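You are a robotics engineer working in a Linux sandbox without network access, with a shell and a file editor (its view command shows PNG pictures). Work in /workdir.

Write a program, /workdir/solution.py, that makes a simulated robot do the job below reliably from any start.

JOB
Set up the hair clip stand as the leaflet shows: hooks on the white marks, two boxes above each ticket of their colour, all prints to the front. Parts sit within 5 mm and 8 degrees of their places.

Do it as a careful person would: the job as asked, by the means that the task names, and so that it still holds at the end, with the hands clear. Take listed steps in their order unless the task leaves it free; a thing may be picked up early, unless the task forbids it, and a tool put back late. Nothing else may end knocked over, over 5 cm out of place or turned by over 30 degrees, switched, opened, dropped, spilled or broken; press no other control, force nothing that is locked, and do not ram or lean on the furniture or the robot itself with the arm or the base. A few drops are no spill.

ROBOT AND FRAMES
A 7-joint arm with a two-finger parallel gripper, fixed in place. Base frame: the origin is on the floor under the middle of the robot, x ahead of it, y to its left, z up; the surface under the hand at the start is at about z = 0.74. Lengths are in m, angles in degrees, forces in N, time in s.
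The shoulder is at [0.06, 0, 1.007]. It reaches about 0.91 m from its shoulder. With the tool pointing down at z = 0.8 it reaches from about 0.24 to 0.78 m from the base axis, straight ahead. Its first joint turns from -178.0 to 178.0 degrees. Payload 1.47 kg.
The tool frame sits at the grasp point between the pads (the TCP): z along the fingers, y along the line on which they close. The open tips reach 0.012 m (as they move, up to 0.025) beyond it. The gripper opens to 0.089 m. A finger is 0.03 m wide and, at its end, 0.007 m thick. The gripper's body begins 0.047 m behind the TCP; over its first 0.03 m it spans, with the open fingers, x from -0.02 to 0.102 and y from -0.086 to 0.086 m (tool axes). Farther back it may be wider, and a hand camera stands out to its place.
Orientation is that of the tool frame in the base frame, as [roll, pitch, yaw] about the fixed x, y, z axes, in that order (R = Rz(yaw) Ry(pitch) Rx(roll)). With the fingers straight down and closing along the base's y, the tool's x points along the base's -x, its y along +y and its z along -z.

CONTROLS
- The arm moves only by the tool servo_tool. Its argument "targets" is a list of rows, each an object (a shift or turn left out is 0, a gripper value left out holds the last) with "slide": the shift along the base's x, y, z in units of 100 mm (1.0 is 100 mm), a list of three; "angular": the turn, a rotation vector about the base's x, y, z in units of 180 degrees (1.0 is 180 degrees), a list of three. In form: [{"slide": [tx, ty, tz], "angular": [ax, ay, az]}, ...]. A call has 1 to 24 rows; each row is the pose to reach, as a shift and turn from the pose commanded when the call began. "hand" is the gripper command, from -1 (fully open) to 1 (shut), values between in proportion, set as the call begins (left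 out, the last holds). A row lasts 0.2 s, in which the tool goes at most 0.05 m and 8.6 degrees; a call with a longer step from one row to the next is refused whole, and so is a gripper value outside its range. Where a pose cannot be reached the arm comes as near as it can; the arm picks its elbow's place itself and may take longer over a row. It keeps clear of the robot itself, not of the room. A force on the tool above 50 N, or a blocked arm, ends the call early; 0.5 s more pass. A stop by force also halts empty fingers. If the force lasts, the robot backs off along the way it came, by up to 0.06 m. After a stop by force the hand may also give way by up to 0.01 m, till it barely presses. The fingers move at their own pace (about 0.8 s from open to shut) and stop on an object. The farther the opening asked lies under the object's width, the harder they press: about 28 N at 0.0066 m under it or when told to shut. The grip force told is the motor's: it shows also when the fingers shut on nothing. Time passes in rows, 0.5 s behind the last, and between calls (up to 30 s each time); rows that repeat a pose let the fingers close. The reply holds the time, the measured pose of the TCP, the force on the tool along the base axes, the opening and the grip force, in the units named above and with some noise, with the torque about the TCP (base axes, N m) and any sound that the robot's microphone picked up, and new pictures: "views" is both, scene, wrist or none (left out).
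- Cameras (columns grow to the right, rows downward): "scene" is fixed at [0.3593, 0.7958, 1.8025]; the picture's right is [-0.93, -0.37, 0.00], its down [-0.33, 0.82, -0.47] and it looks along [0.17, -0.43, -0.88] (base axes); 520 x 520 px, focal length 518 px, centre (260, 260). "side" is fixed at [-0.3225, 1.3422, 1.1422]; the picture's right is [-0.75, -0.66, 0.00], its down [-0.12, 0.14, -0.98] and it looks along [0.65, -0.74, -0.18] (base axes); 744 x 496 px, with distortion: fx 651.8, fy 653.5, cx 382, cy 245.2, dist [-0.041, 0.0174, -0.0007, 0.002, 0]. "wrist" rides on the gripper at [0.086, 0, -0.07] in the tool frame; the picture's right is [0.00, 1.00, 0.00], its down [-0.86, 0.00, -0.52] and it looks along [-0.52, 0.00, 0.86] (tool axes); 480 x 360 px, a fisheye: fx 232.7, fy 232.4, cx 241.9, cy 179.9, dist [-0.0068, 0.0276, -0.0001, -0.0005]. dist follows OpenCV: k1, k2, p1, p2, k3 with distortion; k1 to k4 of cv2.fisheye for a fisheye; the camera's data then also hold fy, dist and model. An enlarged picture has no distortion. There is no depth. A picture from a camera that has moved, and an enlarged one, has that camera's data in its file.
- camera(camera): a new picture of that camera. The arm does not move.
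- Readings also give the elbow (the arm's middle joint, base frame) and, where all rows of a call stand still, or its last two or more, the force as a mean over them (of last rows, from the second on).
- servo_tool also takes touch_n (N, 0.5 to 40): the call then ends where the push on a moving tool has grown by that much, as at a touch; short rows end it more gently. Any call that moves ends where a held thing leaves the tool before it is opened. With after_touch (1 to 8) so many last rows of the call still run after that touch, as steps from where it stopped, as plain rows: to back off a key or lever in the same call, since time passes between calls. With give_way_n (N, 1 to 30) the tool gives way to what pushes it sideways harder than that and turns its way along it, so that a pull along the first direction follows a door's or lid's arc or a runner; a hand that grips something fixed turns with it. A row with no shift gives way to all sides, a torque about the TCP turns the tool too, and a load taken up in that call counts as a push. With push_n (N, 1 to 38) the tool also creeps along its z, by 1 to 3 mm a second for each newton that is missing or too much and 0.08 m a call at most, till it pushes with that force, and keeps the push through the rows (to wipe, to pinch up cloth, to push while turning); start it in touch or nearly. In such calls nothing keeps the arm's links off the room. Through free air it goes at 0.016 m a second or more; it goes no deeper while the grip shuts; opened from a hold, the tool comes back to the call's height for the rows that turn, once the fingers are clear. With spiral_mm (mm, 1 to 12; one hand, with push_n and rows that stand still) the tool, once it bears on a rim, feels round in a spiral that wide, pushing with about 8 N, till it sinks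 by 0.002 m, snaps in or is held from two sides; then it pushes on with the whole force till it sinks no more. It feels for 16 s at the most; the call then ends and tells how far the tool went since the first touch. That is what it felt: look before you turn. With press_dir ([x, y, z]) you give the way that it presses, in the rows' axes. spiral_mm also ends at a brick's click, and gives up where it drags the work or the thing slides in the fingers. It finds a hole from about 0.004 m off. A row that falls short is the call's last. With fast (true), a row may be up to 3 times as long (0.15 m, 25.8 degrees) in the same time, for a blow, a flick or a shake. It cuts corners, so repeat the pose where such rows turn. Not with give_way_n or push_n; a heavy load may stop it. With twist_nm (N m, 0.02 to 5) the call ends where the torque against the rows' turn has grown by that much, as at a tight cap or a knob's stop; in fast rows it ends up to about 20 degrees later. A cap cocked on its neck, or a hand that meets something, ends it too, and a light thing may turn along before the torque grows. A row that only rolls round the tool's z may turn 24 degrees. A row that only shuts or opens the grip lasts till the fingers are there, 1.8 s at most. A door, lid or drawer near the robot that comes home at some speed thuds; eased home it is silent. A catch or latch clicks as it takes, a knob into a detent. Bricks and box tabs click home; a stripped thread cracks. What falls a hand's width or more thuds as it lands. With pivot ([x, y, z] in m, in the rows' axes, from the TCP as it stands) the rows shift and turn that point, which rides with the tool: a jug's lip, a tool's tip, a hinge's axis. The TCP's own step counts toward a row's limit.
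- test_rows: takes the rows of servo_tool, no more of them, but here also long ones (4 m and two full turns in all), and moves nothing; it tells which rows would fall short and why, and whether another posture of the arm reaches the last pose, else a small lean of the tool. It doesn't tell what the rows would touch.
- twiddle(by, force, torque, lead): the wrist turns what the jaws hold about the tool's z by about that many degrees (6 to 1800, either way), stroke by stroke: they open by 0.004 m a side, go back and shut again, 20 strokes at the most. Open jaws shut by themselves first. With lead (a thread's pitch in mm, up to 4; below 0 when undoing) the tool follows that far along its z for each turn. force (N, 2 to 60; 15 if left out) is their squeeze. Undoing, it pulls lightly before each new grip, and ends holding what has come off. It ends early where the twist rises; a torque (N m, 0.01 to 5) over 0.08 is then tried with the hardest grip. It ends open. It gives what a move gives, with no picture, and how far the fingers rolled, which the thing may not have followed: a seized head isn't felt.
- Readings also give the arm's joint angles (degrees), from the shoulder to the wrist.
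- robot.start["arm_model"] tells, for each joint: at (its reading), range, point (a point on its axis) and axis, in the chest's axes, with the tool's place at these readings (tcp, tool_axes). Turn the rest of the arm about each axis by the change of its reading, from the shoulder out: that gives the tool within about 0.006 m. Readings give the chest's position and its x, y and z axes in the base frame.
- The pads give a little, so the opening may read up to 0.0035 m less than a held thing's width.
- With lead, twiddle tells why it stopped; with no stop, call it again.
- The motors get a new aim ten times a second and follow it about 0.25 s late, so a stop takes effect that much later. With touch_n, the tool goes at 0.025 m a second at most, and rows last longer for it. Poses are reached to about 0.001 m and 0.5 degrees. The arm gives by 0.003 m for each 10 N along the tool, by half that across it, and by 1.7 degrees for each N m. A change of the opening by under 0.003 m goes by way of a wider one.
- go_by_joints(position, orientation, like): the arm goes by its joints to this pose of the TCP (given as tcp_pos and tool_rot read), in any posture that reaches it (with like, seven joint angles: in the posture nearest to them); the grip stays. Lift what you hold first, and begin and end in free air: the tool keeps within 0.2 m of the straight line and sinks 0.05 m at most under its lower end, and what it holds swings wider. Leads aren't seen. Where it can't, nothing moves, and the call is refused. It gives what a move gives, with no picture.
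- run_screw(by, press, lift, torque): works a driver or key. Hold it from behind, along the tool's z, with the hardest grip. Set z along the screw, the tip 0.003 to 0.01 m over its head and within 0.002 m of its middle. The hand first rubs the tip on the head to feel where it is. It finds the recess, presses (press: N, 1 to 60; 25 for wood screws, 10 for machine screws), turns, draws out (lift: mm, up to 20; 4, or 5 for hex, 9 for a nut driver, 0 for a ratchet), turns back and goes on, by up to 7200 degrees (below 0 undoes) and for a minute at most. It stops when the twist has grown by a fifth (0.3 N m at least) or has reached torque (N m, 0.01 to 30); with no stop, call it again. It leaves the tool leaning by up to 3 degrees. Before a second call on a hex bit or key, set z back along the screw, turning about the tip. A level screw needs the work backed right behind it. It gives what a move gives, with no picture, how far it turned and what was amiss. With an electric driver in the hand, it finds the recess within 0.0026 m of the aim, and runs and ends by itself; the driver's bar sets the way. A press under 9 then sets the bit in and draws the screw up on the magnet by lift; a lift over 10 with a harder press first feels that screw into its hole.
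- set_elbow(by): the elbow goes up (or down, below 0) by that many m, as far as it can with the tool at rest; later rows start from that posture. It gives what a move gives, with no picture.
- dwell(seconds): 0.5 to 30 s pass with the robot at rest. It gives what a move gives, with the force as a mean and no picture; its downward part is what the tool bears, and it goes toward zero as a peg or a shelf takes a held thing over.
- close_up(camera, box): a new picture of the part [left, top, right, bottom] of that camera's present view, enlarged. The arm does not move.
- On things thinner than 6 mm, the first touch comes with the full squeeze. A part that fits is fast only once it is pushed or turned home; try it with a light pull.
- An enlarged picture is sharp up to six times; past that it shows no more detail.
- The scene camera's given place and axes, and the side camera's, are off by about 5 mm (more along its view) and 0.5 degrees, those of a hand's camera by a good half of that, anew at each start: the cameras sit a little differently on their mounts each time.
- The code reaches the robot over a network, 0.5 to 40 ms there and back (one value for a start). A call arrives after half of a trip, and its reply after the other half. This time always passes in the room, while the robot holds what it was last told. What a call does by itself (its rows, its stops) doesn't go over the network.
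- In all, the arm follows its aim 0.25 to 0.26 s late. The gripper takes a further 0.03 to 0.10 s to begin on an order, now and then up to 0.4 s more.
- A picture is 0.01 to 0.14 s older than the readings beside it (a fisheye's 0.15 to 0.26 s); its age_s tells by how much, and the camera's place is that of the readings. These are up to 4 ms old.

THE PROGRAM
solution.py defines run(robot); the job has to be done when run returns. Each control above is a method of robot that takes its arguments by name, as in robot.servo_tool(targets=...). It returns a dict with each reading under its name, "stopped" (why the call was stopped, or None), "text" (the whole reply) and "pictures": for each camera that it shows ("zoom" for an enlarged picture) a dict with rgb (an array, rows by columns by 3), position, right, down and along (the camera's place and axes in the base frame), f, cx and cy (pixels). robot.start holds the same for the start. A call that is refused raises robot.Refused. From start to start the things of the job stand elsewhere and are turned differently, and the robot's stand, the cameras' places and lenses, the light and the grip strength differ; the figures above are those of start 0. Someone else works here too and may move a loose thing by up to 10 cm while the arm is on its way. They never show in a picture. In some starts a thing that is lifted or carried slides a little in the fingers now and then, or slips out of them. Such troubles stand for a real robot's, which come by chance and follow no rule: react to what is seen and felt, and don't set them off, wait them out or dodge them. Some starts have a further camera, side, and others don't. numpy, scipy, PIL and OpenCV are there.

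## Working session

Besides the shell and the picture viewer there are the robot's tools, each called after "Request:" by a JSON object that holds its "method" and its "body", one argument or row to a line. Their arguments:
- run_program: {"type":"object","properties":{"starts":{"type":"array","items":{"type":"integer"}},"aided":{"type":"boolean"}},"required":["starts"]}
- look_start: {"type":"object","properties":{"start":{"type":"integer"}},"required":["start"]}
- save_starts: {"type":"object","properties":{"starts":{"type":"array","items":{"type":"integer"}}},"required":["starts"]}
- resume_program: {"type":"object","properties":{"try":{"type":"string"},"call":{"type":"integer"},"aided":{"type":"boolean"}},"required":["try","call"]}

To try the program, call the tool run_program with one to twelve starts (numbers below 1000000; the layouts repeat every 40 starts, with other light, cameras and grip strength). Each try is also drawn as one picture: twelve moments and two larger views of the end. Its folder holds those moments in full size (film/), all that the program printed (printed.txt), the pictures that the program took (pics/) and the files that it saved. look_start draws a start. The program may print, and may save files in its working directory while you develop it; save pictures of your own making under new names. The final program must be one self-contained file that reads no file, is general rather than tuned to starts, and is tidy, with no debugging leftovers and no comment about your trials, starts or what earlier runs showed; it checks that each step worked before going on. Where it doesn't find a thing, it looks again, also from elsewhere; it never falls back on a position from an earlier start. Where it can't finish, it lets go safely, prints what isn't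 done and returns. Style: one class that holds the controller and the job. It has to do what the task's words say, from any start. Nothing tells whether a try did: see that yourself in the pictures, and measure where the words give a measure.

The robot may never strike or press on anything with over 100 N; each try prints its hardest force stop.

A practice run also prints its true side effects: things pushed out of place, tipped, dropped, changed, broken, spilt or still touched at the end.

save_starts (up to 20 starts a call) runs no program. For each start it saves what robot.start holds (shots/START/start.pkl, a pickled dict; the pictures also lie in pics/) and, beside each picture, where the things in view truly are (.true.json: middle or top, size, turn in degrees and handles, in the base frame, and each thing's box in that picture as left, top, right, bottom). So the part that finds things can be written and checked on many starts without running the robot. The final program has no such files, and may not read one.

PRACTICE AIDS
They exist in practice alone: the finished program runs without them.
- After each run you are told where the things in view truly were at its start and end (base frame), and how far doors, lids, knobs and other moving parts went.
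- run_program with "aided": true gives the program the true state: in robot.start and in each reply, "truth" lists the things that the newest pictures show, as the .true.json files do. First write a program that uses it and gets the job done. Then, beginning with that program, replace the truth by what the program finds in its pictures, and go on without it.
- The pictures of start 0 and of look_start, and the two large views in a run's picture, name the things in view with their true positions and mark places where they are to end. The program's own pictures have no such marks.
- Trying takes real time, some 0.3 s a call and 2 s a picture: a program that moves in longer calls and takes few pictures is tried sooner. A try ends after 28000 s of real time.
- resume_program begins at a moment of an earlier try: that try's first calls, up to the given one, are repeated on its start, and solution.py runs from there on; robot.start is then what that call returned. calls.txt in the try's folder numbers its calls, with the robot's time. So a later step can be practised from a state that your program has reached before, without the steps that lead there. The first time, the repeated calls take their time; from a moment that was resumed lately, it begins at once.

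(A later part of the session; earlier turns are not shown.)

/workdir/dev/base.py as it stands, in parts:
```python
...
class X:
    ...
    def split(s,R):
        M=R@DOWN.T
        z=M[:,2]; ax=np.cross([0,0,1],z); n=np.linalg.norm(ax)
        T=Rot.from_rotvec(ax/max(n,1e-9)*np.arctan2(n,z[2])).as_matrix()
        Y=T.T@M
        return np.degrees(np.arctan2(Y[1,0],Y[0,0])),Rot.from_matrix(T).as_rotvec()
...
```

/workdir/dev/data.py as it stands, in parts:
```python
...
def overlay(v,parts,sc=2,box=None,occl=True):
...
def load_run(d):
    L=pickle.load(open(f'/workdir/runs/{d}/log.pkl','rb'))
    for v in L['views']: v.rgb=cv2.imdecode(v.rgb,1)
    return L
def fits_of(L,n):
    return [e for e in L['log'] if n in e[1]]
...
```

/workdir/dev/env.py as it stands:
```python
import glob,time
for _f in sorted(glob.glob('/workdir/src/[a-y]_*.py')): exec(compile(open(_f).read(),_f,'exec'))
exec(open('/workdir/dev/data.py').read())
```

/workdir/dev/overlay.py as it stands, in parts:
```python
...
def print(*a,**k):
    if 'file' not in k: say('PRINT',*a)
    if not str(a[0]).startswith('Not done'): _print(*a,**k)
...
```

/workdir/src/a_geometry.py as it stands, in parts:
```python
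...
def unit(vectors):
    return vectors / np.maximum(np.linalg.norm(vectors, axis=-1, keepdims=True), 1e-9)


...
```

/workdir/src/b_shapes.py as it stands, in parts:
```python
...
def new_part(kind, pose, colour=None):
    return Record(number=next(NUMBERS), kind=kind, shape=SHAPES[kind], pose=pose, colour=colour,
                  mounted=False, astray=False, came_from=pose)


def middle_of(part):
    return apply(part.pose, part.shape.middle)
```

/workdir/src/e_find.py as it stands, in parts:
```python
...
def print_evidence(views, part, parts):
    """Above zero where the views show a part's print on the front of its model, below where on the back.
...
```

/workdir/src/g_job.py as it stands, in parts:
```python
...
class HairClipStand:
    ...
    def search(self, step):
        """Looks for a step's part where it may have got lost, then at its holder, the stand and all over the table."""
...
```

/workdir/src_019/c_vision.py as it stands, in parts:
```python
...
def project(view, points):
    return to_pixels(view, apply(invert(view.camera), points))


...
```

```bash
cd /workdir && cat src/e_find.py src/c_vision.py; cat dev/data.py
```

```text
# ---------------------------------------------------------------- finding by colours

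# Each colour as log(red / green), log(blue / green) and log(brightness), against the table's.
PALETTE = [('table', 0.02, 0.0, -0.1), ('white', 0.17, 0.17, 0.45), ('black', 0.1, 0.17, -1.2),
           ('brown', 0.45, -0.17, -0.35), ('red', 0.66, -0.08, 0.1), ('orange', 0.7, -0.48, 0.0),
           ('purple', 0.45, 0.66, -0.1), ('pink', 0.76, 0.4, 0.1), ('magenta', 1.15, 0.6, -0.2)]
BOX_COLOURS = ('pink', 'purple', 'orange')


def colour_maps(rgb, usual_table):
    """For each colour, how well each pixel matches it (0 to 1), judged against the table nearby."""
    logs = np.log(cv2.GaussianBlur(rgb, (0, 0), 0.7).astype(np.float32) + 4)
    table = table_pixels(rgb)
    typical = np.median(logs[table], axis=0) if table.mean() > 0.03 else np.log(np.float32(usual_table) + 4)
    weight = cv2.erode(table.astype(np.float32), np.ones((7, 7)))[..., None]
    nearby = cv2.blur(cv2.blur(np.dstack([(logs - typical) * weight, weight]), (71, 71)), (71, 71))
    logs = logs - typical - nearby[..., :3] / (nearby[..., 3:] + 0.05)
    red, blue, light = logs[..., 0] - logs[..., 1], logs[..., 2] - logs[..., 1], logs.mean(2)
    misses = np.array([np.sqrt((red - r) ** 2 + (blue - b) ** 2 + 0.06 * (light - l) ** 2) for _, r, b, l in PALETTE])
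    shares = np.exp((misses.min(0) - misses) / 0.04)
    maps = dict(zip([name for name, *_ in PALETTE], shares / shares.sum(0)))
    maps['sign'] = maps['magenta'] + maps['pink'] + maps['red'] + 0.8 * maps['white']
    return maps


def open_pixels(view, covered=()):
    """1 where the view shows the room, 0 on the hand, on the covered parts and off the lens."""
    rows, columns = np.indices(view.rgb.shape[:2])
    mask = np.ones(rows.shape, np.float32)
    if view.fisheye is not None:
        mask[np.hypot(columns - view.centre[0], rows - view.centre[1]) > 1.04 * view.focal[0]] = 0
    grid = np.array(list(itertools.product(np.linspace(0, 1, 5), repeat=3)))
    bodies = [(view.tool, hand_blocks(view.opening)[np.r_[0, 5:13]])] + [(p.pose, p.shape.blocks) for p in covered]
    for pose, blocks in bodies:
        for low, high in blocks:
            local = apply(invert(view.camera) @ pose, low - 2 + grid * (high - low + 4))
            if (local[:, 2] > 5).any():
                pixels = np.clip(to_pixels(view, local[local[:, 2] > 5]), -5000, 5000).astype(np.int32)
                cv2.fillConvexPoly(mask, cv2.convexHull(pixels), 0)
    return mask


def colour_template(shape, rest, colour, gap):
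    """Pairs of points just in and just out of a resting part, on a few levels: (point, (colour, within))."""
    random = np.random.default_rng(0)
    pieces = [(own, random.uniform(low, high, (800, 3))) for (low, high), own in zip(shape.blocks, shape.colours) if own]
    pieces += [('white', a + random.uniform(size=(800, 1)) * (b - a)) for a, b, _ in shape.rods]
    pieces = [(colour if own == 'own' else own, apply(rest, points)) for own, points in pieces]
    heights = np.concatenate([points[:, 2] for _, points in pieces])
    top, spacing = heights.max() - 1, max(3, np.ptp(heights) / 8)
    widths = np.array([np.linalg.norm(np.ptp(points[:, :2], axis=0)) for _, points in pieces])
    template, solid = [], shape.body if shape.rods else shape.blocks
    for (own, points), width in zip(pieces, widths):
        points[:, 2] = np.maximum(top - np.round((top - points[:, 2]) / spacing) * spacing, heights.min() + 3)
        around = points + unit(random.normal(size=points.shape) * [1, 1, 0]) * random.uniform(gap, 3 * gap, (800, 1))
        valid = (inside(apply(invert(rest), points), solid, 1.5).any(1)
                 & ~inside(apply(invert(rest), around), solid, gap).any(1))
        for i in np.nonzero(valid)[0][:round(90 * width / widths.sum())]:
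            template += [(points[i], (own, True)), (around[i], (own, False))]
    return template


def colour_evidence(views, grid, keys):
    """For each (colour, within), how well the grid's points fit being in or out of such a thing.

    A point through which any view shows bare table is empty.
    """
    pixels = [project(view, grid) for view in views]
    visible = np.array([sample(view.open, at) for view, at in zip(views, pixels)])

    def shown(colour):
        return visible * np.array([sample(view.colours[colour], at) for view, at in zip(views, pixels)])

    empty, count = shown('table').max(0), np.maximum(visible.sum(0), 1)
    return {(colour, within): shown(colour).sum(0) / count - 0.5 * empty if within
            else 0.5 * empty - (shown(colour) + 1 - visible).min(0) for colour, within in keys}


def colour_search(views, template, centre, radius, step, yaws, count, allowed):
    """The best few (score, pose) for a template, turned and set at allowed places about the centre."""
    points = np.array([point for point, _ in template])
    half, rim = int(radius / step), int(np.hypot(points[:, 0], points[:, 1]).max() / step) + 2
    size, ticks = 2 * half + 1, np.arange(-half - rim, half + rim + 1) * step
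    grid = np.dstack(np.meshgrid(centre[0] + ticks, centre[1] + ticks, [0], indexing='ij'))
    evidence = {z: colour_evidence(views, grid + [0, 0, z], {key for point, key in template if point[2] == z})
                for z in np.unique(points[:, 2])}
    layers = [evidence[point[2]][key] for point, key in template]
    places = grid[rim:-rim, rim:-rim]
    scores = np.tile(np.where(allowed(places + [0, 0, TABLE_Z]), 0, -9).astype(np.float32), (len(yaws), 1, 1))
    for score, yaw in zip(scores, yaws):
        cells = np.round(apply(turn('z', yaw), points)[:, :2] / step).astype(int) + rim
        for (i, j), layer in zip(cells, layers):
            cv2.scaleAdd(layer[i:i + size, j:j + size], 2 / len(layers), score, score)
    found = []
    for _ in range(count):
        k, i, j = np.unravel_index(scores.argmax(), scores.shape)
        found.append((scores[k, i, j], shift(*places[i, j]) @ turn('z', yaws[k])))
        alike, span = np.abs((yaws - yaws[k] + 180) % 360 - 180) < 30, int(24 / step)
        scores[alike, max(0, i - span):i + span + 1, max(0, j - span):j + span + 1] = -9
    return found


def candidates(views, kind, colour, rest, centre, radius, allowed, count):
    """Likely places of a part that rests in the given way, each with its colour `score`."""
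    shape, step = SHAPES[kind], min(radius / 60 + 1, 4 if kind == 'hook' else 8)
    rest = shift(*-apply(rest, shape.middle)[:2], TABLE_Z) @ rest
    coarse, fine = (colour_template(shape, rest, colour, gap) for gap in (max(4, step), 4))
    parts = []
    for score, pose in colour_search(views, coarse, centre, radius, step, np.arange(0, 360, 4), count, allowed):
        if score > 0.1:
            yaws = np.degrees(np.arctan2(pose[1, 0], pose[0, 0])) + np.arange(-8, 8.1, 1)
            (score, pose), = colour_search(views, fine, pose[:2, 3], 14, 2, yaws, 1, allowed)
            parts.append(new_part(kind, pose @ rest, colour))
            parts[-1].score = score
    return parts


def bare_table(views):
    """Points at which the views show nothing but the table top, and the free radius about each."""
    ticks = np.arange(-1200, 1201, 10.0)
    grid = np.dstack(np.meshgrid(ticks, ticks, [TABLE_Z], indexing='ij'))
    green = colour_evidence(views, grid, [('table', True)])['table', True] > 0.3
    green = large_patches(cv2.erode(green.astype(np.uint8), np.ones((3, 3))) > 0, 100)
    return grid[green], 10 * cv2.distanceTransform(green.astype(np.uint8), cv2.DIST_L2, 5)[green]


def on_table(points, corners, margin):
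    """Which points lie over the table, at least the margin in from its edge."""
    inward = unit(np.roll(corners, -1, axis=0) - corners)[:, ::-1] * [-1, 1]
    return (points[..., :2] @ inward.T - (corners * inward).sum(1) > margin).all(-1)


def bodies_of(parts):
    """The parts' collision blocks as obstacles."""
    return tuple(map(np.concatenate, zip(*[solids(part.pose, part.shape.body) for part in parts])))


def colour_support(views, part, parts):
    """The share of a box's visible top and sides that has its colour, or that colour's shades."""
    rim = [(x, y, z) for y in (-5, 5) for x, z in
           [(x, 72.3) for x in range(-24, 25, 6)] + [(x, z) for x in (-28.3, 28.3) for z in range(6, 70, 10)]]
    points, shares = apply(part.pose, rim), []
    for view in views:
        seen = in_sight(view, points, parts)
        if seen.any():
            coloured = sum(view.colours[colour] for colour in (part.colour, 'brown', 'red'))
            shares += list(sample(coloured, project(view, points[seen])[None])[0])
    return np.mean(shares) if shares else 0.0


def patch(x0, x1, y, z0, z1):
    return np.array(list(itertools.product(np.linspace(x0, x1, 35), [y], np.linspace(z0, z1, 9))))


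def face_pixels(view, part, points, parts):
    """The pixels of points on a part's front or back, if the view shows most of them and not at a graze."""
    points = apply(part.pose, points)
    seen = in_sight(view, points, parts) & (np.abs(unit(view.camera[:3, 3] - points) @ part.pose[:3, 1]) > 0.3)
    return project(view, points[seen])[None] if seen.mean() > 0.5 else None


def saturation(view, pixels):
    colours = np.log(sample(view.rgb, pixels)[0] + 4.0)
    return np.ptp(colours, axis=1).mean()


def print_evidence(views, part, parts):
    """Above zero where the views show a part's print on the front of its model, below where on the back.

    A box has a pale window under its title on its front only, and the sign is coloured on its front only.
    """
    evidence = 0.0
    for view, side in itertools.product(views, (-1, 1)):
        if part.kind == 'box':
            window, title = (face_pixels(view, part, patch(-21, 21, 8.3 * side, *zone), parts)
                             for zone in ((41, 54), (59, 70)))
            if window is not None and title is not None:
                evidence -= side * (0.72 - saturation(view, window) / saturation(view, title))
        elif part.kind == 'sign':
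            face = face_pixels(view, part, patch(-120, 120, 2.3 * side, 25, 58), parts)
            if face is not None:
                evidence -= side * (saturation(view, face) - 0.45)
    return evidence


def apart(a, b, distance=22):
    return np.linalg.norm(middle_of(a) - middle_of(b)) > distance


HOLDERS = {'bar': 'bar holder', 'hook': 'hook holder', 'box': 'carton', 'sign': 'sign holder'}
STOCK = {'bar': Counter([None]), 'hook': Counter([None] * 3), 'box': Counter(BOX_COLOURS * 2), 'sign': Counter([None])}

# How parts stand in or beside their holders, and how they can be set down, the best way first.
RESTS = {'bar': [shift(z=13)], 'box': [shift(z=4)], 'sign': [shift(z=4)],
         'hook': [shift(z=z) @ turn('x', tilt) for z, tilt in ((49, 0), (38, 17), (29, 12), (29, -5))]}
SET_DOWN = {'bar': [np.eye(4)], 'box': [np.eye(4)], 'sign': [],
            'hook': [turn('x', 12), turn('x', 8) @ turn('y', 90), turn('x', 8) @ turn('y', -90), turn('x', -90)]}
SYMMETRIES = {'bar': [np.eye(4)] + [turn(axis, 180) for axis in 'xyz']}

# The share of its edges that close pictures show of a part that is really there.
SURE = {'bar': 0.7, 'hook': 0.68, 'box': 0.6, 'sign': 0.78}

# Arcs from which the table is surveyed: radius and height.
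SWEEPS = ((440, 400), (360, 460), (500, 380), (440, 400))

# How far off a part may be, along and about three axes.
LEVEL = [5, 5, 0.02, 0.005, 0.005, 3]
STANDING = [5, 5, 1.5, 0.2, 0.2, 3]
LOOSE = [4, 4, 4, 6, 6, 4]
TUMBLED = [5, 5, 5, 8, 8, 8]
MOUNTED = {'bar': [2, 0.02, 0.3, 0.02, 0.2, 0.02], 'hook': [3, 1, 1.5, 3, 0.5, 0.5], 'box': [1.5, 3, 1.5, 1.5, 1.5, 3],
           'sign': [2, 0.5, 0.3, 1, 0.2, 0.2]}
HELD = {'bar': [3, 0.1, 5, 0.1, 3, 0.1], 'hook': [0.3, 0.1, 5, 0.1, 0.2, 0.1], 'box': [0.3, 0.1, 5, 0.1, 0.2, 0.1],
        'sign': [0.02, 0.1, 0.02, 0.1, 0.02, 0.1]}
WIDE_REACHES = (12, 9, 7, 5, 3, 2, 1.5, 1, 1)


# ---------------------------------------------------------------- pictures

def read_view(picture):
    """A picture with its camera's given pose and lens."""
    given = shift(*np.multiply(picture['position'], 1000))
    axes = np.transpose([picture['right'], picture['down'], picture['along']])
    given[:3, :3] = Rotation.from_matrix(axes).as_matrix()
    return Record(rgb=picture['rgb'], given=given, camera=given,
                  focal=np.array([picture['f'], picture.get('fy', picture['f'])]),
                  centre=np.array([picture['cx'], picture['cy']]) - 0.5,
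                  fisheye=picture['dist'] if picture.get('model') == 'fisheye' else None)


def to_pixels(view, local):
    """Pixels of points given in the camera's axes."""
    if view.fisheye is None:
        return local[..., :2] / np.maximum(local[..., 2:], 1e-3) * view.focal + view.centre
    radius = np.maximum(np.hypot(local[..., :1], local[..., 1:2]), 1e-6)
    angle = np.minimum(np.arctan2(radius, local[..., 2:]), 1.5)
    bent = angle * np.polyval(np.r_[view.fisheye[::-1], 1], angle ** 2)
    return local[..., :2] * bent / radius * view.focal + view.centre


def project(view, points):
    return to_pixels(view, apply(invert(view.camera), points))


def sample(image, pixels):
    """An image's values at a grid of pixels; zero outside it."""
    return cv2.remap(image, pixels.astype(np.float32), None, cv2.INTER_LINEAR)


def large_patches(mask, least_area):
    _, labels, stats, _ = cv2.connectedComponentsWithStats(mask.astype(np.uint8))
    return mask & (stats[labels, cv2.CC_STAT_AREA] > least_area)


def table_pixels(rgb):
    """The large green patches of a picture."""
    red, green, blue = np.log(cv2.GaussianBlur(rgb, (0, 0), 2).astype(np.float32) + 6).transpose(2, 0, 1)
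    return large_patches((2 * green - red - blue > 0.2) & (green > red - 0.03), 0.015 * red.size)


import pickle,glob,json,sys
sys.path.insert(0,'/workdir'); sys.path.insert(0,'/workdir/dev')
from mont import mont
from layouts import things
def truth_of(s,log):
    T=[]
    for x in [x for r in log for x in r.get('truth',[])]+things(s%40):
        if not any(y['name']==x['name'] and y['centre']==x['centre'] for y in T): T.append(x)
    return T
def surveys():
    for f in sorted(glob.glob('/workdir/runs/01[01]_start*/survey.pkl'),key=lambda f:int(f.split('start')[1].split('/')[0])):
        s=int(f.split('start')[1].split('/')[0]); log=pickle.load(open(f,'rb')); yield s,log,truth_of(s,log)
def tool_of(r):
    T=shift(*np.multiply(r['tcp_pos'],1000)); T[:3,:3]=Rotation.from_euler('xyz',r['tool_rot'],degrees=True).as_matrix(); return T
def view_of(r):
    v=read_view(r['pictures']['wrist']); v.tool=tool_of(r); v.opening=r['opening']*1000; return v
NAMES={'peg stand':'stand','hook bar':'bar','header sign':'sign','bar hook':'hook','hair clip box':'box','slotted carton':'carton'}
def true_parts(T):
    out=[]
    for x in T:
        k=NAMES.get(x['name'],x['name'])
        if k not in SHAPES: continue
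        m=SHAPES[k].middle if k!='hook' else np.array([0,-40.5,-15])
        out.append(new_part(k,shift(*np.multiply(x['centre'],1000))@turn('z',x['yaw'])@turn('x',x['tilt'])@shift(*-m)))
    return out
def overlay(v,parts,sc=2,box=None,occl=True):
    h,w=v.rgb.shape[:2]; x0,y0,x1,y1=box or (0,0,w,h)
    im=cv2.resize((255*(v.rgb[y0:y1,x0:x1,::-1]/255)**.75).astype(np.uint8),None,fx=sc,fy=sc,interpolation=cv2.INTER_CUBIC)
    for p in parts:
        P=outline(v,p)[0]
        if occl: P=P[in_sight(v,P,parts)]
        for u in project(v,P)-[x0,y0]:
            if np.abs(u).max()<3000: cv2.circle(im,tuple(((u+.5)*sc*8-4).astype(int)),8,(0,0,255) if p.kind!='box' else (0,255,255),-1,cv2.LINE_AA,3)
    return im
def brief(p):
    e=Rotation.from_matrix(p.pose[:3,:3]).as_euler('xyz',degrees=True)
    return f"{p.kind}{'/'+p.colour if p.colour else ''} {np.round(middle_of(p),1)} {np.round(e,1)} s={getattr(p,'support',0):.2f}/{getattr(p,'seen',0)}"
np.set_printoptions(precision=2,suppress=True,linewidth=200)
def load_run(d):
    L=pickle.load(open(f'/workdir/runs/{d}/log.pkl','rb'))
    for v in L['views']: v.rgb=cv2.imdecode(v.rgb,1)
    return L
def fits_of(L,n):
    return [e for e in L['log'] if n in e[1]]
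def show_fit(L,n,k=0,sc=1,box=None,plain=False):
    v=L['views'][n]; es=fits_of(L,n)
    if plain or not es: return overlay(v,[],sc,box)
    e=es[k]; v.camera=e[4][e[1].index(n)]
    return overlay(v,[new_part(*p) for p in e[2]],sc,box)
```

```bash
cd /workdir && cat > /tmp/a.py <<'E'
exec(open('/workdir/dev/env.py').read())
L=load_run('020_start5')
e=[e for e in L['log'] if e[0]=='find' and 131 in e[1] and e[2]][-1]
print(e[1],[p[0] for p in e[2]])
p=new_part(*e[2][0]); ims=[]
for n,c in zip(e[1],e[4]):
    v=L['views'][n]; v.camera=c
    u=project(v,middle_of(p)[None])[0].astype(int)
    print(n,print_evidence([v],p,[p]), unit(v.camera[:3,3]-middle_of(p))@p.pose[:3,1])
    x0,y0=np.clip(u-60,0,[360,240]); ims.append(overlay(v,[],4,(x0,y0,x0+120,y0+120)))
cv2.imwrite('v/a.png',np.hstack(ims))
E
python3 /tmp/a.py
```

```text
[131, 132, 133] ['box']
131 0.0 -0.31593604009060466
132 0.0 0.24198706634674738
133 0.0 -0.28332928888997866
```

View /workdir/v/a.png

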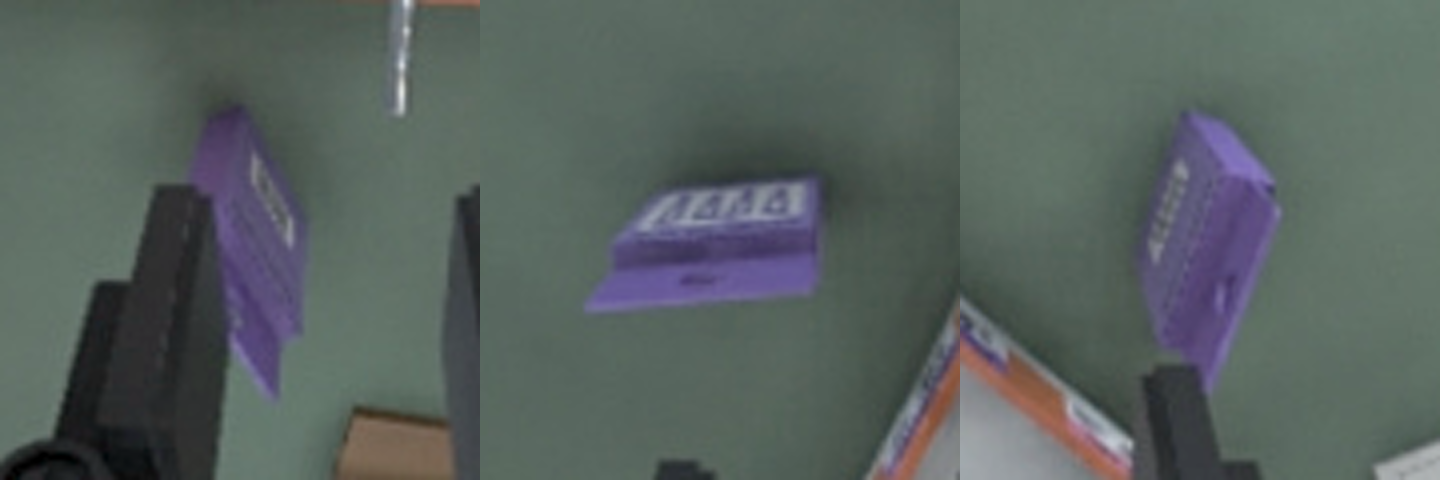

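```bash
cd /workdir && cat > /tmp/a.py <<'E'
exec(open('/workdir/dev/env.py').read())
import re,os
for d in sorted(glob.glob('runs/0[12]*_start*')):
    if not os.path.exists(d+'/log.pkl') or int(d[5:8])<17: continue
    L=load_run(d[5:]); T=open(d+'/trace.txt').read().split('\n'); out=[]
    for i,l in enumerate(T):
        if '== hover box' in l or '== hover sign' in l:
            if 'ADJUST' in T[i-1]: continue
            f=[x for x in T[i+1:i+5] if ' fit ' in x]
            if not f: continue
            ns=eval(re.search(r'v (\[[\d, ]+\])',f[0]).group(1))
            e=fits_of(L,ns[0])[0]; p=new_part(*e[2][0]); others=[new_part(*o) for o in e[3]]
            vs=[L['views'][n] for n in ns]
            for v,c in zip(vs,e[4]): v.camera=c
            m=re.search(r'y(-?\d+) t',f[0]); yaw=np.degrees(np.arctan2(p.pose[1,0],p.pose[0,0]))
            ok='?' if not m else '+' if abs((yaw-int(m.group(1))+180)%360-180)<90 else '-'
            out.append(f"{p.kind[0]}{ok} {print_evidence(vs[:1],p,[p]+others):.2f}/{print_evidence(vs[1:],p,[p]+others):.2f}")
    print(d[5:],' | '.join(out))
E
python3 /tmp/a.py
```

```text
017_start12 
017_start2 b+ 0.32/0.19 | b+ 0.23/0.14 | b+ 0.16/0.06 | b+ 0.24/0.14 | b+ 0.30/0.12 | b+ 0.00/0.00 | b+ 0.25/0.18 | b+ 0.31/0.08 | b+ 0.31/0.17 | b+ 0.38/0.15
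017_start24 b+ 0.15/0.15 | b+ 0.00/0.00 | b+ 0.24/0.26 | b+ 0.26/0.25 | b+ 0.24/0.23 | b+ 0.17/0.05 | s+ 0.38/0.53
017_start4 b+ 0.14/0.05 | b+ 0.31/0.19 | b+ 0.32/0.18 | b+ 0.27/0.17 | b+ 0.31/0.18 | b+ 0.32/0.19
018_start0 
018_start1 
018_start13 
018_start18 
018_start2 
018_start25 
018_start4 
018_start5 
019_start0 b+ 0.16/0.14 | b+ 0.23/0.27 | b+ 0.00/0.00 | b+ 0.26/0.25 | b+ 0.30/0.32 | b+ 0.00/0.00 | s+ 0.00/0.47
019_start1 b+ 0.26/0.21 | b+ 0.00/0.00 | b+ 0.29/0.34 | b+ 0.00/0.00 | b+ 0.25/0.25 | b+ 0.44/0.40
019_start13 b- -0.28/-0.20 | b+ 0.00/0.00 | b+ 0.38/0.35 | b+ 0.00/0.00 | b+ 0.11/0.04 | b+ 0.28/0.31 | s+ 0.24/0.60
019_start2 b+ 0.30/0.18 | b+ 0.22/0.13 | b+ 0.20/0.10 | b+ 0.33/0.15 | b+ 0.26/0.13 | b+ 0.24/0.17 | b+ 0.32/0.18 | s+ 0.00/0.47
019_start4 b+ 0.13/0.05 | b+ 0.25/0.27 | b+ 0.47/0.56 | b+ 0.24/0.14 | b+ 0.24/0.28 | b+ 0.31/0.30 | b+ 0.41/0.18 | s+ 0.41/0.43
019_start5 b+ 0.10/0.09 | b+ 0.27/0.20 | b+ 0.25/0.31 | b+ 0.27/0.28 | b+ 0.27/0.29 | b+ 0.45/0.53 | s+ 0.00/0.35
020_start1 b+ 0.42/0.38 | b+ 0.27/0.26 | b+ 0.43/0.42 | b+ 0.25/0.32 | b+ 0.17/0.08 | b+ 0.00/0.00 | b+ 0.28/0.32 | s+ 0.00/0.00
020_start12 b+ 0.21/0.16 | b+ 0.30/0.28 | b+ 0.29/0.31 | b+ 0.29/0.30 | b+ 0.00/0.00 | b+ 0.40/0.55 | s+ 0.00/0.00
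020_start25 b+ 0.31/0.22 | b+ 0.21/0.11 | b+ 0.36/0.35 | b+ 0.27/0.17 | b+ 0.23/0.16 | b+ 0.32/0.17 | b+ 0.31/0.29 | s+ 0.00/0.00
020_start5 b+ 0.15/0.10 | b+ 0.00/0.00 | b+ 0.34/0.33 | b+ 0.00/0.00 | b+ 0.33/0.37 | b+ 0.29/0.21 | b- 0.00/0.00 | b+ 0.27/0.31 | b+ 0.44/0.55 | s+ 0.00/0.00
```

```bash
cd /workdir && grep -n "^\[3[0-6][0-9]\]" runs/020_start1/trace.txt | cut -c1-220 | sed -n 3,40p; cat src/a_geometry.py | sed -n 95,195p
```

```text
111:[306] == hover box/orange [726.  -91.3 790.7] [ -0.2   0.4 -94.1] s=0.80/200 call 211
112:[316]   fit box/orange [722.5 -91.1 790.7] [ -0.2   0.4 -93.6] s=0.69/268 d [ 0.1 -3.5 -0. ] [-0.  -0.   0.5] v [81, 82] ERR [ 1.3 -2.4 -3.3] y-94 t0
113:[316] plan cost 3.1 [-0.  3. 75.] [ 0.  0. -1.] [-8. 48.  0. 62.  0. 70. -4.]
114:[317]   jump [-8. 48. -0. 66.  1. 66. -5.] got [-8. 48. -0. 67.  1. 66. -5.] err [ 0.3  0.3 -2. ] [0.1  0.21 0.08]
115:[319]   trim [ 0.3 -0.3  2. ] [-0.   0.1 -0.3]
116:[321]   slide free end-goal [-0.2 -0.6 -1.2] F [ 0.6  0.5 -0.5] T [-0.03  0.01 -0.  ]
117:[323]   trim [-0.6  0.1 -1.2] [ 0.3 -0.5 -0.2]
118:[324]   grip 54.9 F [-0.2, 0.3, 0.0]
119:[331]   fit box/orange [504.4  52.  995.2] [  0.3   0.  -81. ] s=0.55/226 d [0.3 1.3 2.5] [ 0.4  0.1 -0. ] v [83, 84] ERR [ 0.7 -1.8 -0.8] y-82 t1
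120:[331]   fit box/orange [507.2  52.6 997.5] [ -0.8  -0.  -81. ] s=0.69/226 d [0.2 3.2 4.9] [-0.7  0.1 -0. ] v [83, 84] ERR [0.6 1.1 1.5] y-82 t1
121:[331]   print box 0.23
122:[331]   fit stand [585.9 152.3 849.5] [  0.1   0.  -80.8] s=0.81/229 d [ 0.8  0.4 -0. ] [0.  0.  0.2] v [83] ERR [ 1.8  0.6 -0.5] y-81 t0
123:[331] PRINT the box cannot be placed as it is held
124:[337]   stopped: stopped in row 7: the force on the tool changed by [0.6, -1.0, 2.1] at [0.4198, 0.0691, 0.8114] call 232
125:[337]   slide touch end-goal [0.1 0.1 7.6] F [1.1 0.4 2.1] T [-0.07 -0.01  0.01]
126:[350]   inspect v 85 stand 0.73 ba 0.5 0.5 0.1 s41 | ho 0.8 -0.1 3.4 s40 | ho 0.1 0.5 4.0 s25 | ho 0.7 0.4 3.6 s77 | bo -0.1 0.3 1.1 s33 | bo 0.9 -0.7 1.2 s27
127:[350]    errs [0.9 0.5 0.3] y-81 t2 [0.9 1.3 1.1] y-81 t4 [0.3 1.2 1.4] y-81 t4 [0.8 0.4 1.6] y-81 t4 [ 1.1  0.5 -0.2] y-81 t1 [ 1.6  1.  -0.8] y-81 t1
128:[366] found box/purple [506.9 -73.9 795.1] [  0.4   1.  -94.7] s=0.75/436 c=0.82 v 89 ERR [-0.2  0.9  1. ] y-94 t0
129:[366] found box/orange [420.2  68.6 791. ] [ 0.3 -0.3 -1. ] s=0.82/505 c=1.02 v 89 ERR [ 0.2 -0.4  1. ] y-1 t0
130:[366]   print box 0.17
131:[366]   print box 0.12
132:[366]   print box 0.75
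133:[366]   print box 0.51
134:[366] == hover box/orange [420.2  68.6 791. ] [ 0.3 -0.3 -1. ] s=0.82/505 call 247
    gap = np.maximum((np.abs(off) - half_a - np.einsum('nij,nj->ni', size, half_b)).max(1),
                     (np.abs(np.einsum('nji,nj->ni', rot, off)) - half_b
                      - np.einsum('nji,nj->ni', size, half_a)).max(1))
    for i, j in itertools.product(range(3), repeat=2):
        i1, i2, j1, j2 = (i + 1) % 3, (i + 2) % 3, (j + 1) % 3, (j + 2) % 3
        length = np.hypot(rot[:, i1, j], rot[:, i2, j])
        apart = (np.abs(off[:, i2] * rot[:, i1, j] - off[:, i1] * rot[:, i2, j])
                 - half_a[:, i1] * size[:, i2, j] - half_a[:, i2] * size[:, i1, j]
                 - half_b[:, j1] * size[:, i, j2] - half_b[:, j2] * size[:, i, j1])
        gap = np.where(length > 0.05, np.maximum(gap, apart / np.maximum(length, 0.05)), gap)
    least = np.full(len(middles), enough)
    np.minimum.at(least, which, gap)
    return least


def hidden(points, eye, blocks):
    """Which points have one of the blocks between them and the eye."""
    ray = eye - points
    ray = np.where(np.abs(ray) < 1e-6, 1e-6, ray)[:, None]
    low = (blocks[:, 0] + 0.2 - points[:, None]) / ray
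    high = (blocks[:, 1] - 0.2 - points[:, None]) / ray
    enter, leave = np.minimum(low, high).max(2), np.maximum(low, high).min(2)
    return ((enter < leave) & (leave > 0) & (enter < 1)).any(1)


# ---------------------------------------------------------------- arm

def read_arm(start):
    """The arm's joint axes and tool at the start readings, in the base frame."""
    model, chest, tool = start['arm_model'], np.eye(4), np.eye(4)
    chest[:3, :3], chest[:3, 3] = np.transpose(start['chest axes']), np.multiply(start['chest position'], 1000)
    tool[:3, :3] = Rotation.from_matrix(np.transpose(model['tool_axes'])).as_matrix()
    tool[:3, 3] = np.multiply(model['tcp'], 1000)
    points = apply(chest, np.multiply(model['point'], 1000))
    return Record(at=np.array(model['at']), limits=np.array(model['range']), points=points, shoulder=points[0],
                  axes=unit(np.array(model['axis']) @ chest[:3, :3].T), tool=chest @ tool)


def forward(arm, joints):
    """Tool poses, joint places and joint axes for rows of joint angles."""
    frame = np.tile(np.eye(4), (len(joints), 1, 1))
    points, axes = [], []
    for point, axis, angle in zip(arm.points, arm.axes, np.radians(joints - arm.at).T[..., None, None]):
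        points.append(frame[:, :3, :3] @ point + frame[:, :3, 3])
        axes.append(frame[:, :3, :3] @ axis)
        spin = np.zeros((4, 4))
        spin[:3, :3] = np.cross(np.eye(3), axis)
        spin[:3, 3] = -spin[:3, :3] @ point
        frame = frame @ (np.eye(4) + np.sin(angle) * spin + (1 - np.cos(angle)) * (spin @ spin))
    return frame @ arm.tool, np.stack(points, 1), np.stack(axes, 1)


def inverse(arm, poses, joints):
    """Joint angles for the poses, from a guess whose third joint is kept, and their strain.

    The strain grows near joint limits and the stretched arm, and is infinite out of reach.
    """
    joints, free = np.array(joints, float), [0, 1, 3, 4, 5, 6]
    for _ in range(25):
        tool, points, axes = forward(arm, joints)
        spin = Rotation.from_matrix(poses[:, :3, :3] @ tool[:, :3, :3].transpose(0, 2, 1)).as_rotvec()
        error = np.hstack([(poses[:, :3, 3] - tool[:, :3, 3]) / 300, spin])
        if np.abs(error).max() < 1e-4:
            break
        rates = np.concatenate([np.cross(axes, tool[:, None, :3, 3] - points) / 300, axes], axis=2)[:, free]
        step = np.linalg.solve(rates @ rates.transpose(0, 2, 1) + 1e-3 * np.eye(6), rates @ error[..., None])[..., 0]
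        joints[:, free] += np.degrees(step / np.maximum(1, np.abs(step).max(1, keepdims=True) / 0.5))
        joints[:, 3] = np.maximum(joints[:, 3], 28)
        joints[:, [0, 4, 6]] = (joints[:, [0, 4, 6]] + 180) % 360 - 180
    room = np.minimum(joints - arm.limits[:, 0], arm.limits[:, 1] - joints).min(1)
    strain = (np.maximum(0, 25 - room) / 8 + np.maximum(0, 50 - joints[:, 3]) / 6 + np.abs(joints[:, 2]) / 60
              + np.maximum(0, 25 - joints[:, 5]) / 20 + np.maximum(0, np.abs(joints[:, 4]) - 60) / 30)
    return joints, np.where((np.abs(error).max(1) < 1e-3) & (room > 4), strain, np.inf)


def postures(arm, poses, swings=(0, -40, 40, -80, 80)):
    """For each pose, the easiest posture among several swings of the elbow, and its strain."""
    poses = np.asarray(poses)
    wrist = poses[:, :3, 3] - 150 * poses[:, :3, 2] - arm.shoulder
    heading = np.degrees(np.arctan2(wrist[:, 1], wrist[:, 0]))
    best, least = np.zeros((len(poses), 7)), np.full(len(poses), np.inf)
    for swing in swings:
        todo = np.nonzero((least > 0.2 + abs(swing) / 60) & (np.linalg.norm(wrist, axis=1) < 760))[0]
        if len(todo):
            guess = np.tile([0.0, 10, swing, 100, 0, 70, 0], (len(todo), 1))
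            guess[:, 0] = heading[todo] - 0.7 * swing
            guess[:, 6] = heading[todo] - np.degrees(np.arctan2(-poses[todo, 0, 1], poses[todo, 1, 1])) - 180
            joints, strain = inverse(arm, poses[todo], guess)
            better = strain < least[todo]
            best[todo[better]], least[todo[better]] = joints[better], strain[better]
    return best, least


def arm_clearance(arm, joints, obstacles):
    """The least gap between the arm's links and the obstacles, for rows of joint angles."""
    _, points, _ = forward(arm, joints)
    elbow, wrist, flange = points[:, 3], points[:, 5], points[:, 6]
    spine = np.stack([elbow + share * (wrist - elbow) for share in (0, 0.25, 0.5, 0.75, 1)] + [flange], 1)
    return distance_to(spine, obstacles).min((1, 2)) - 70
```

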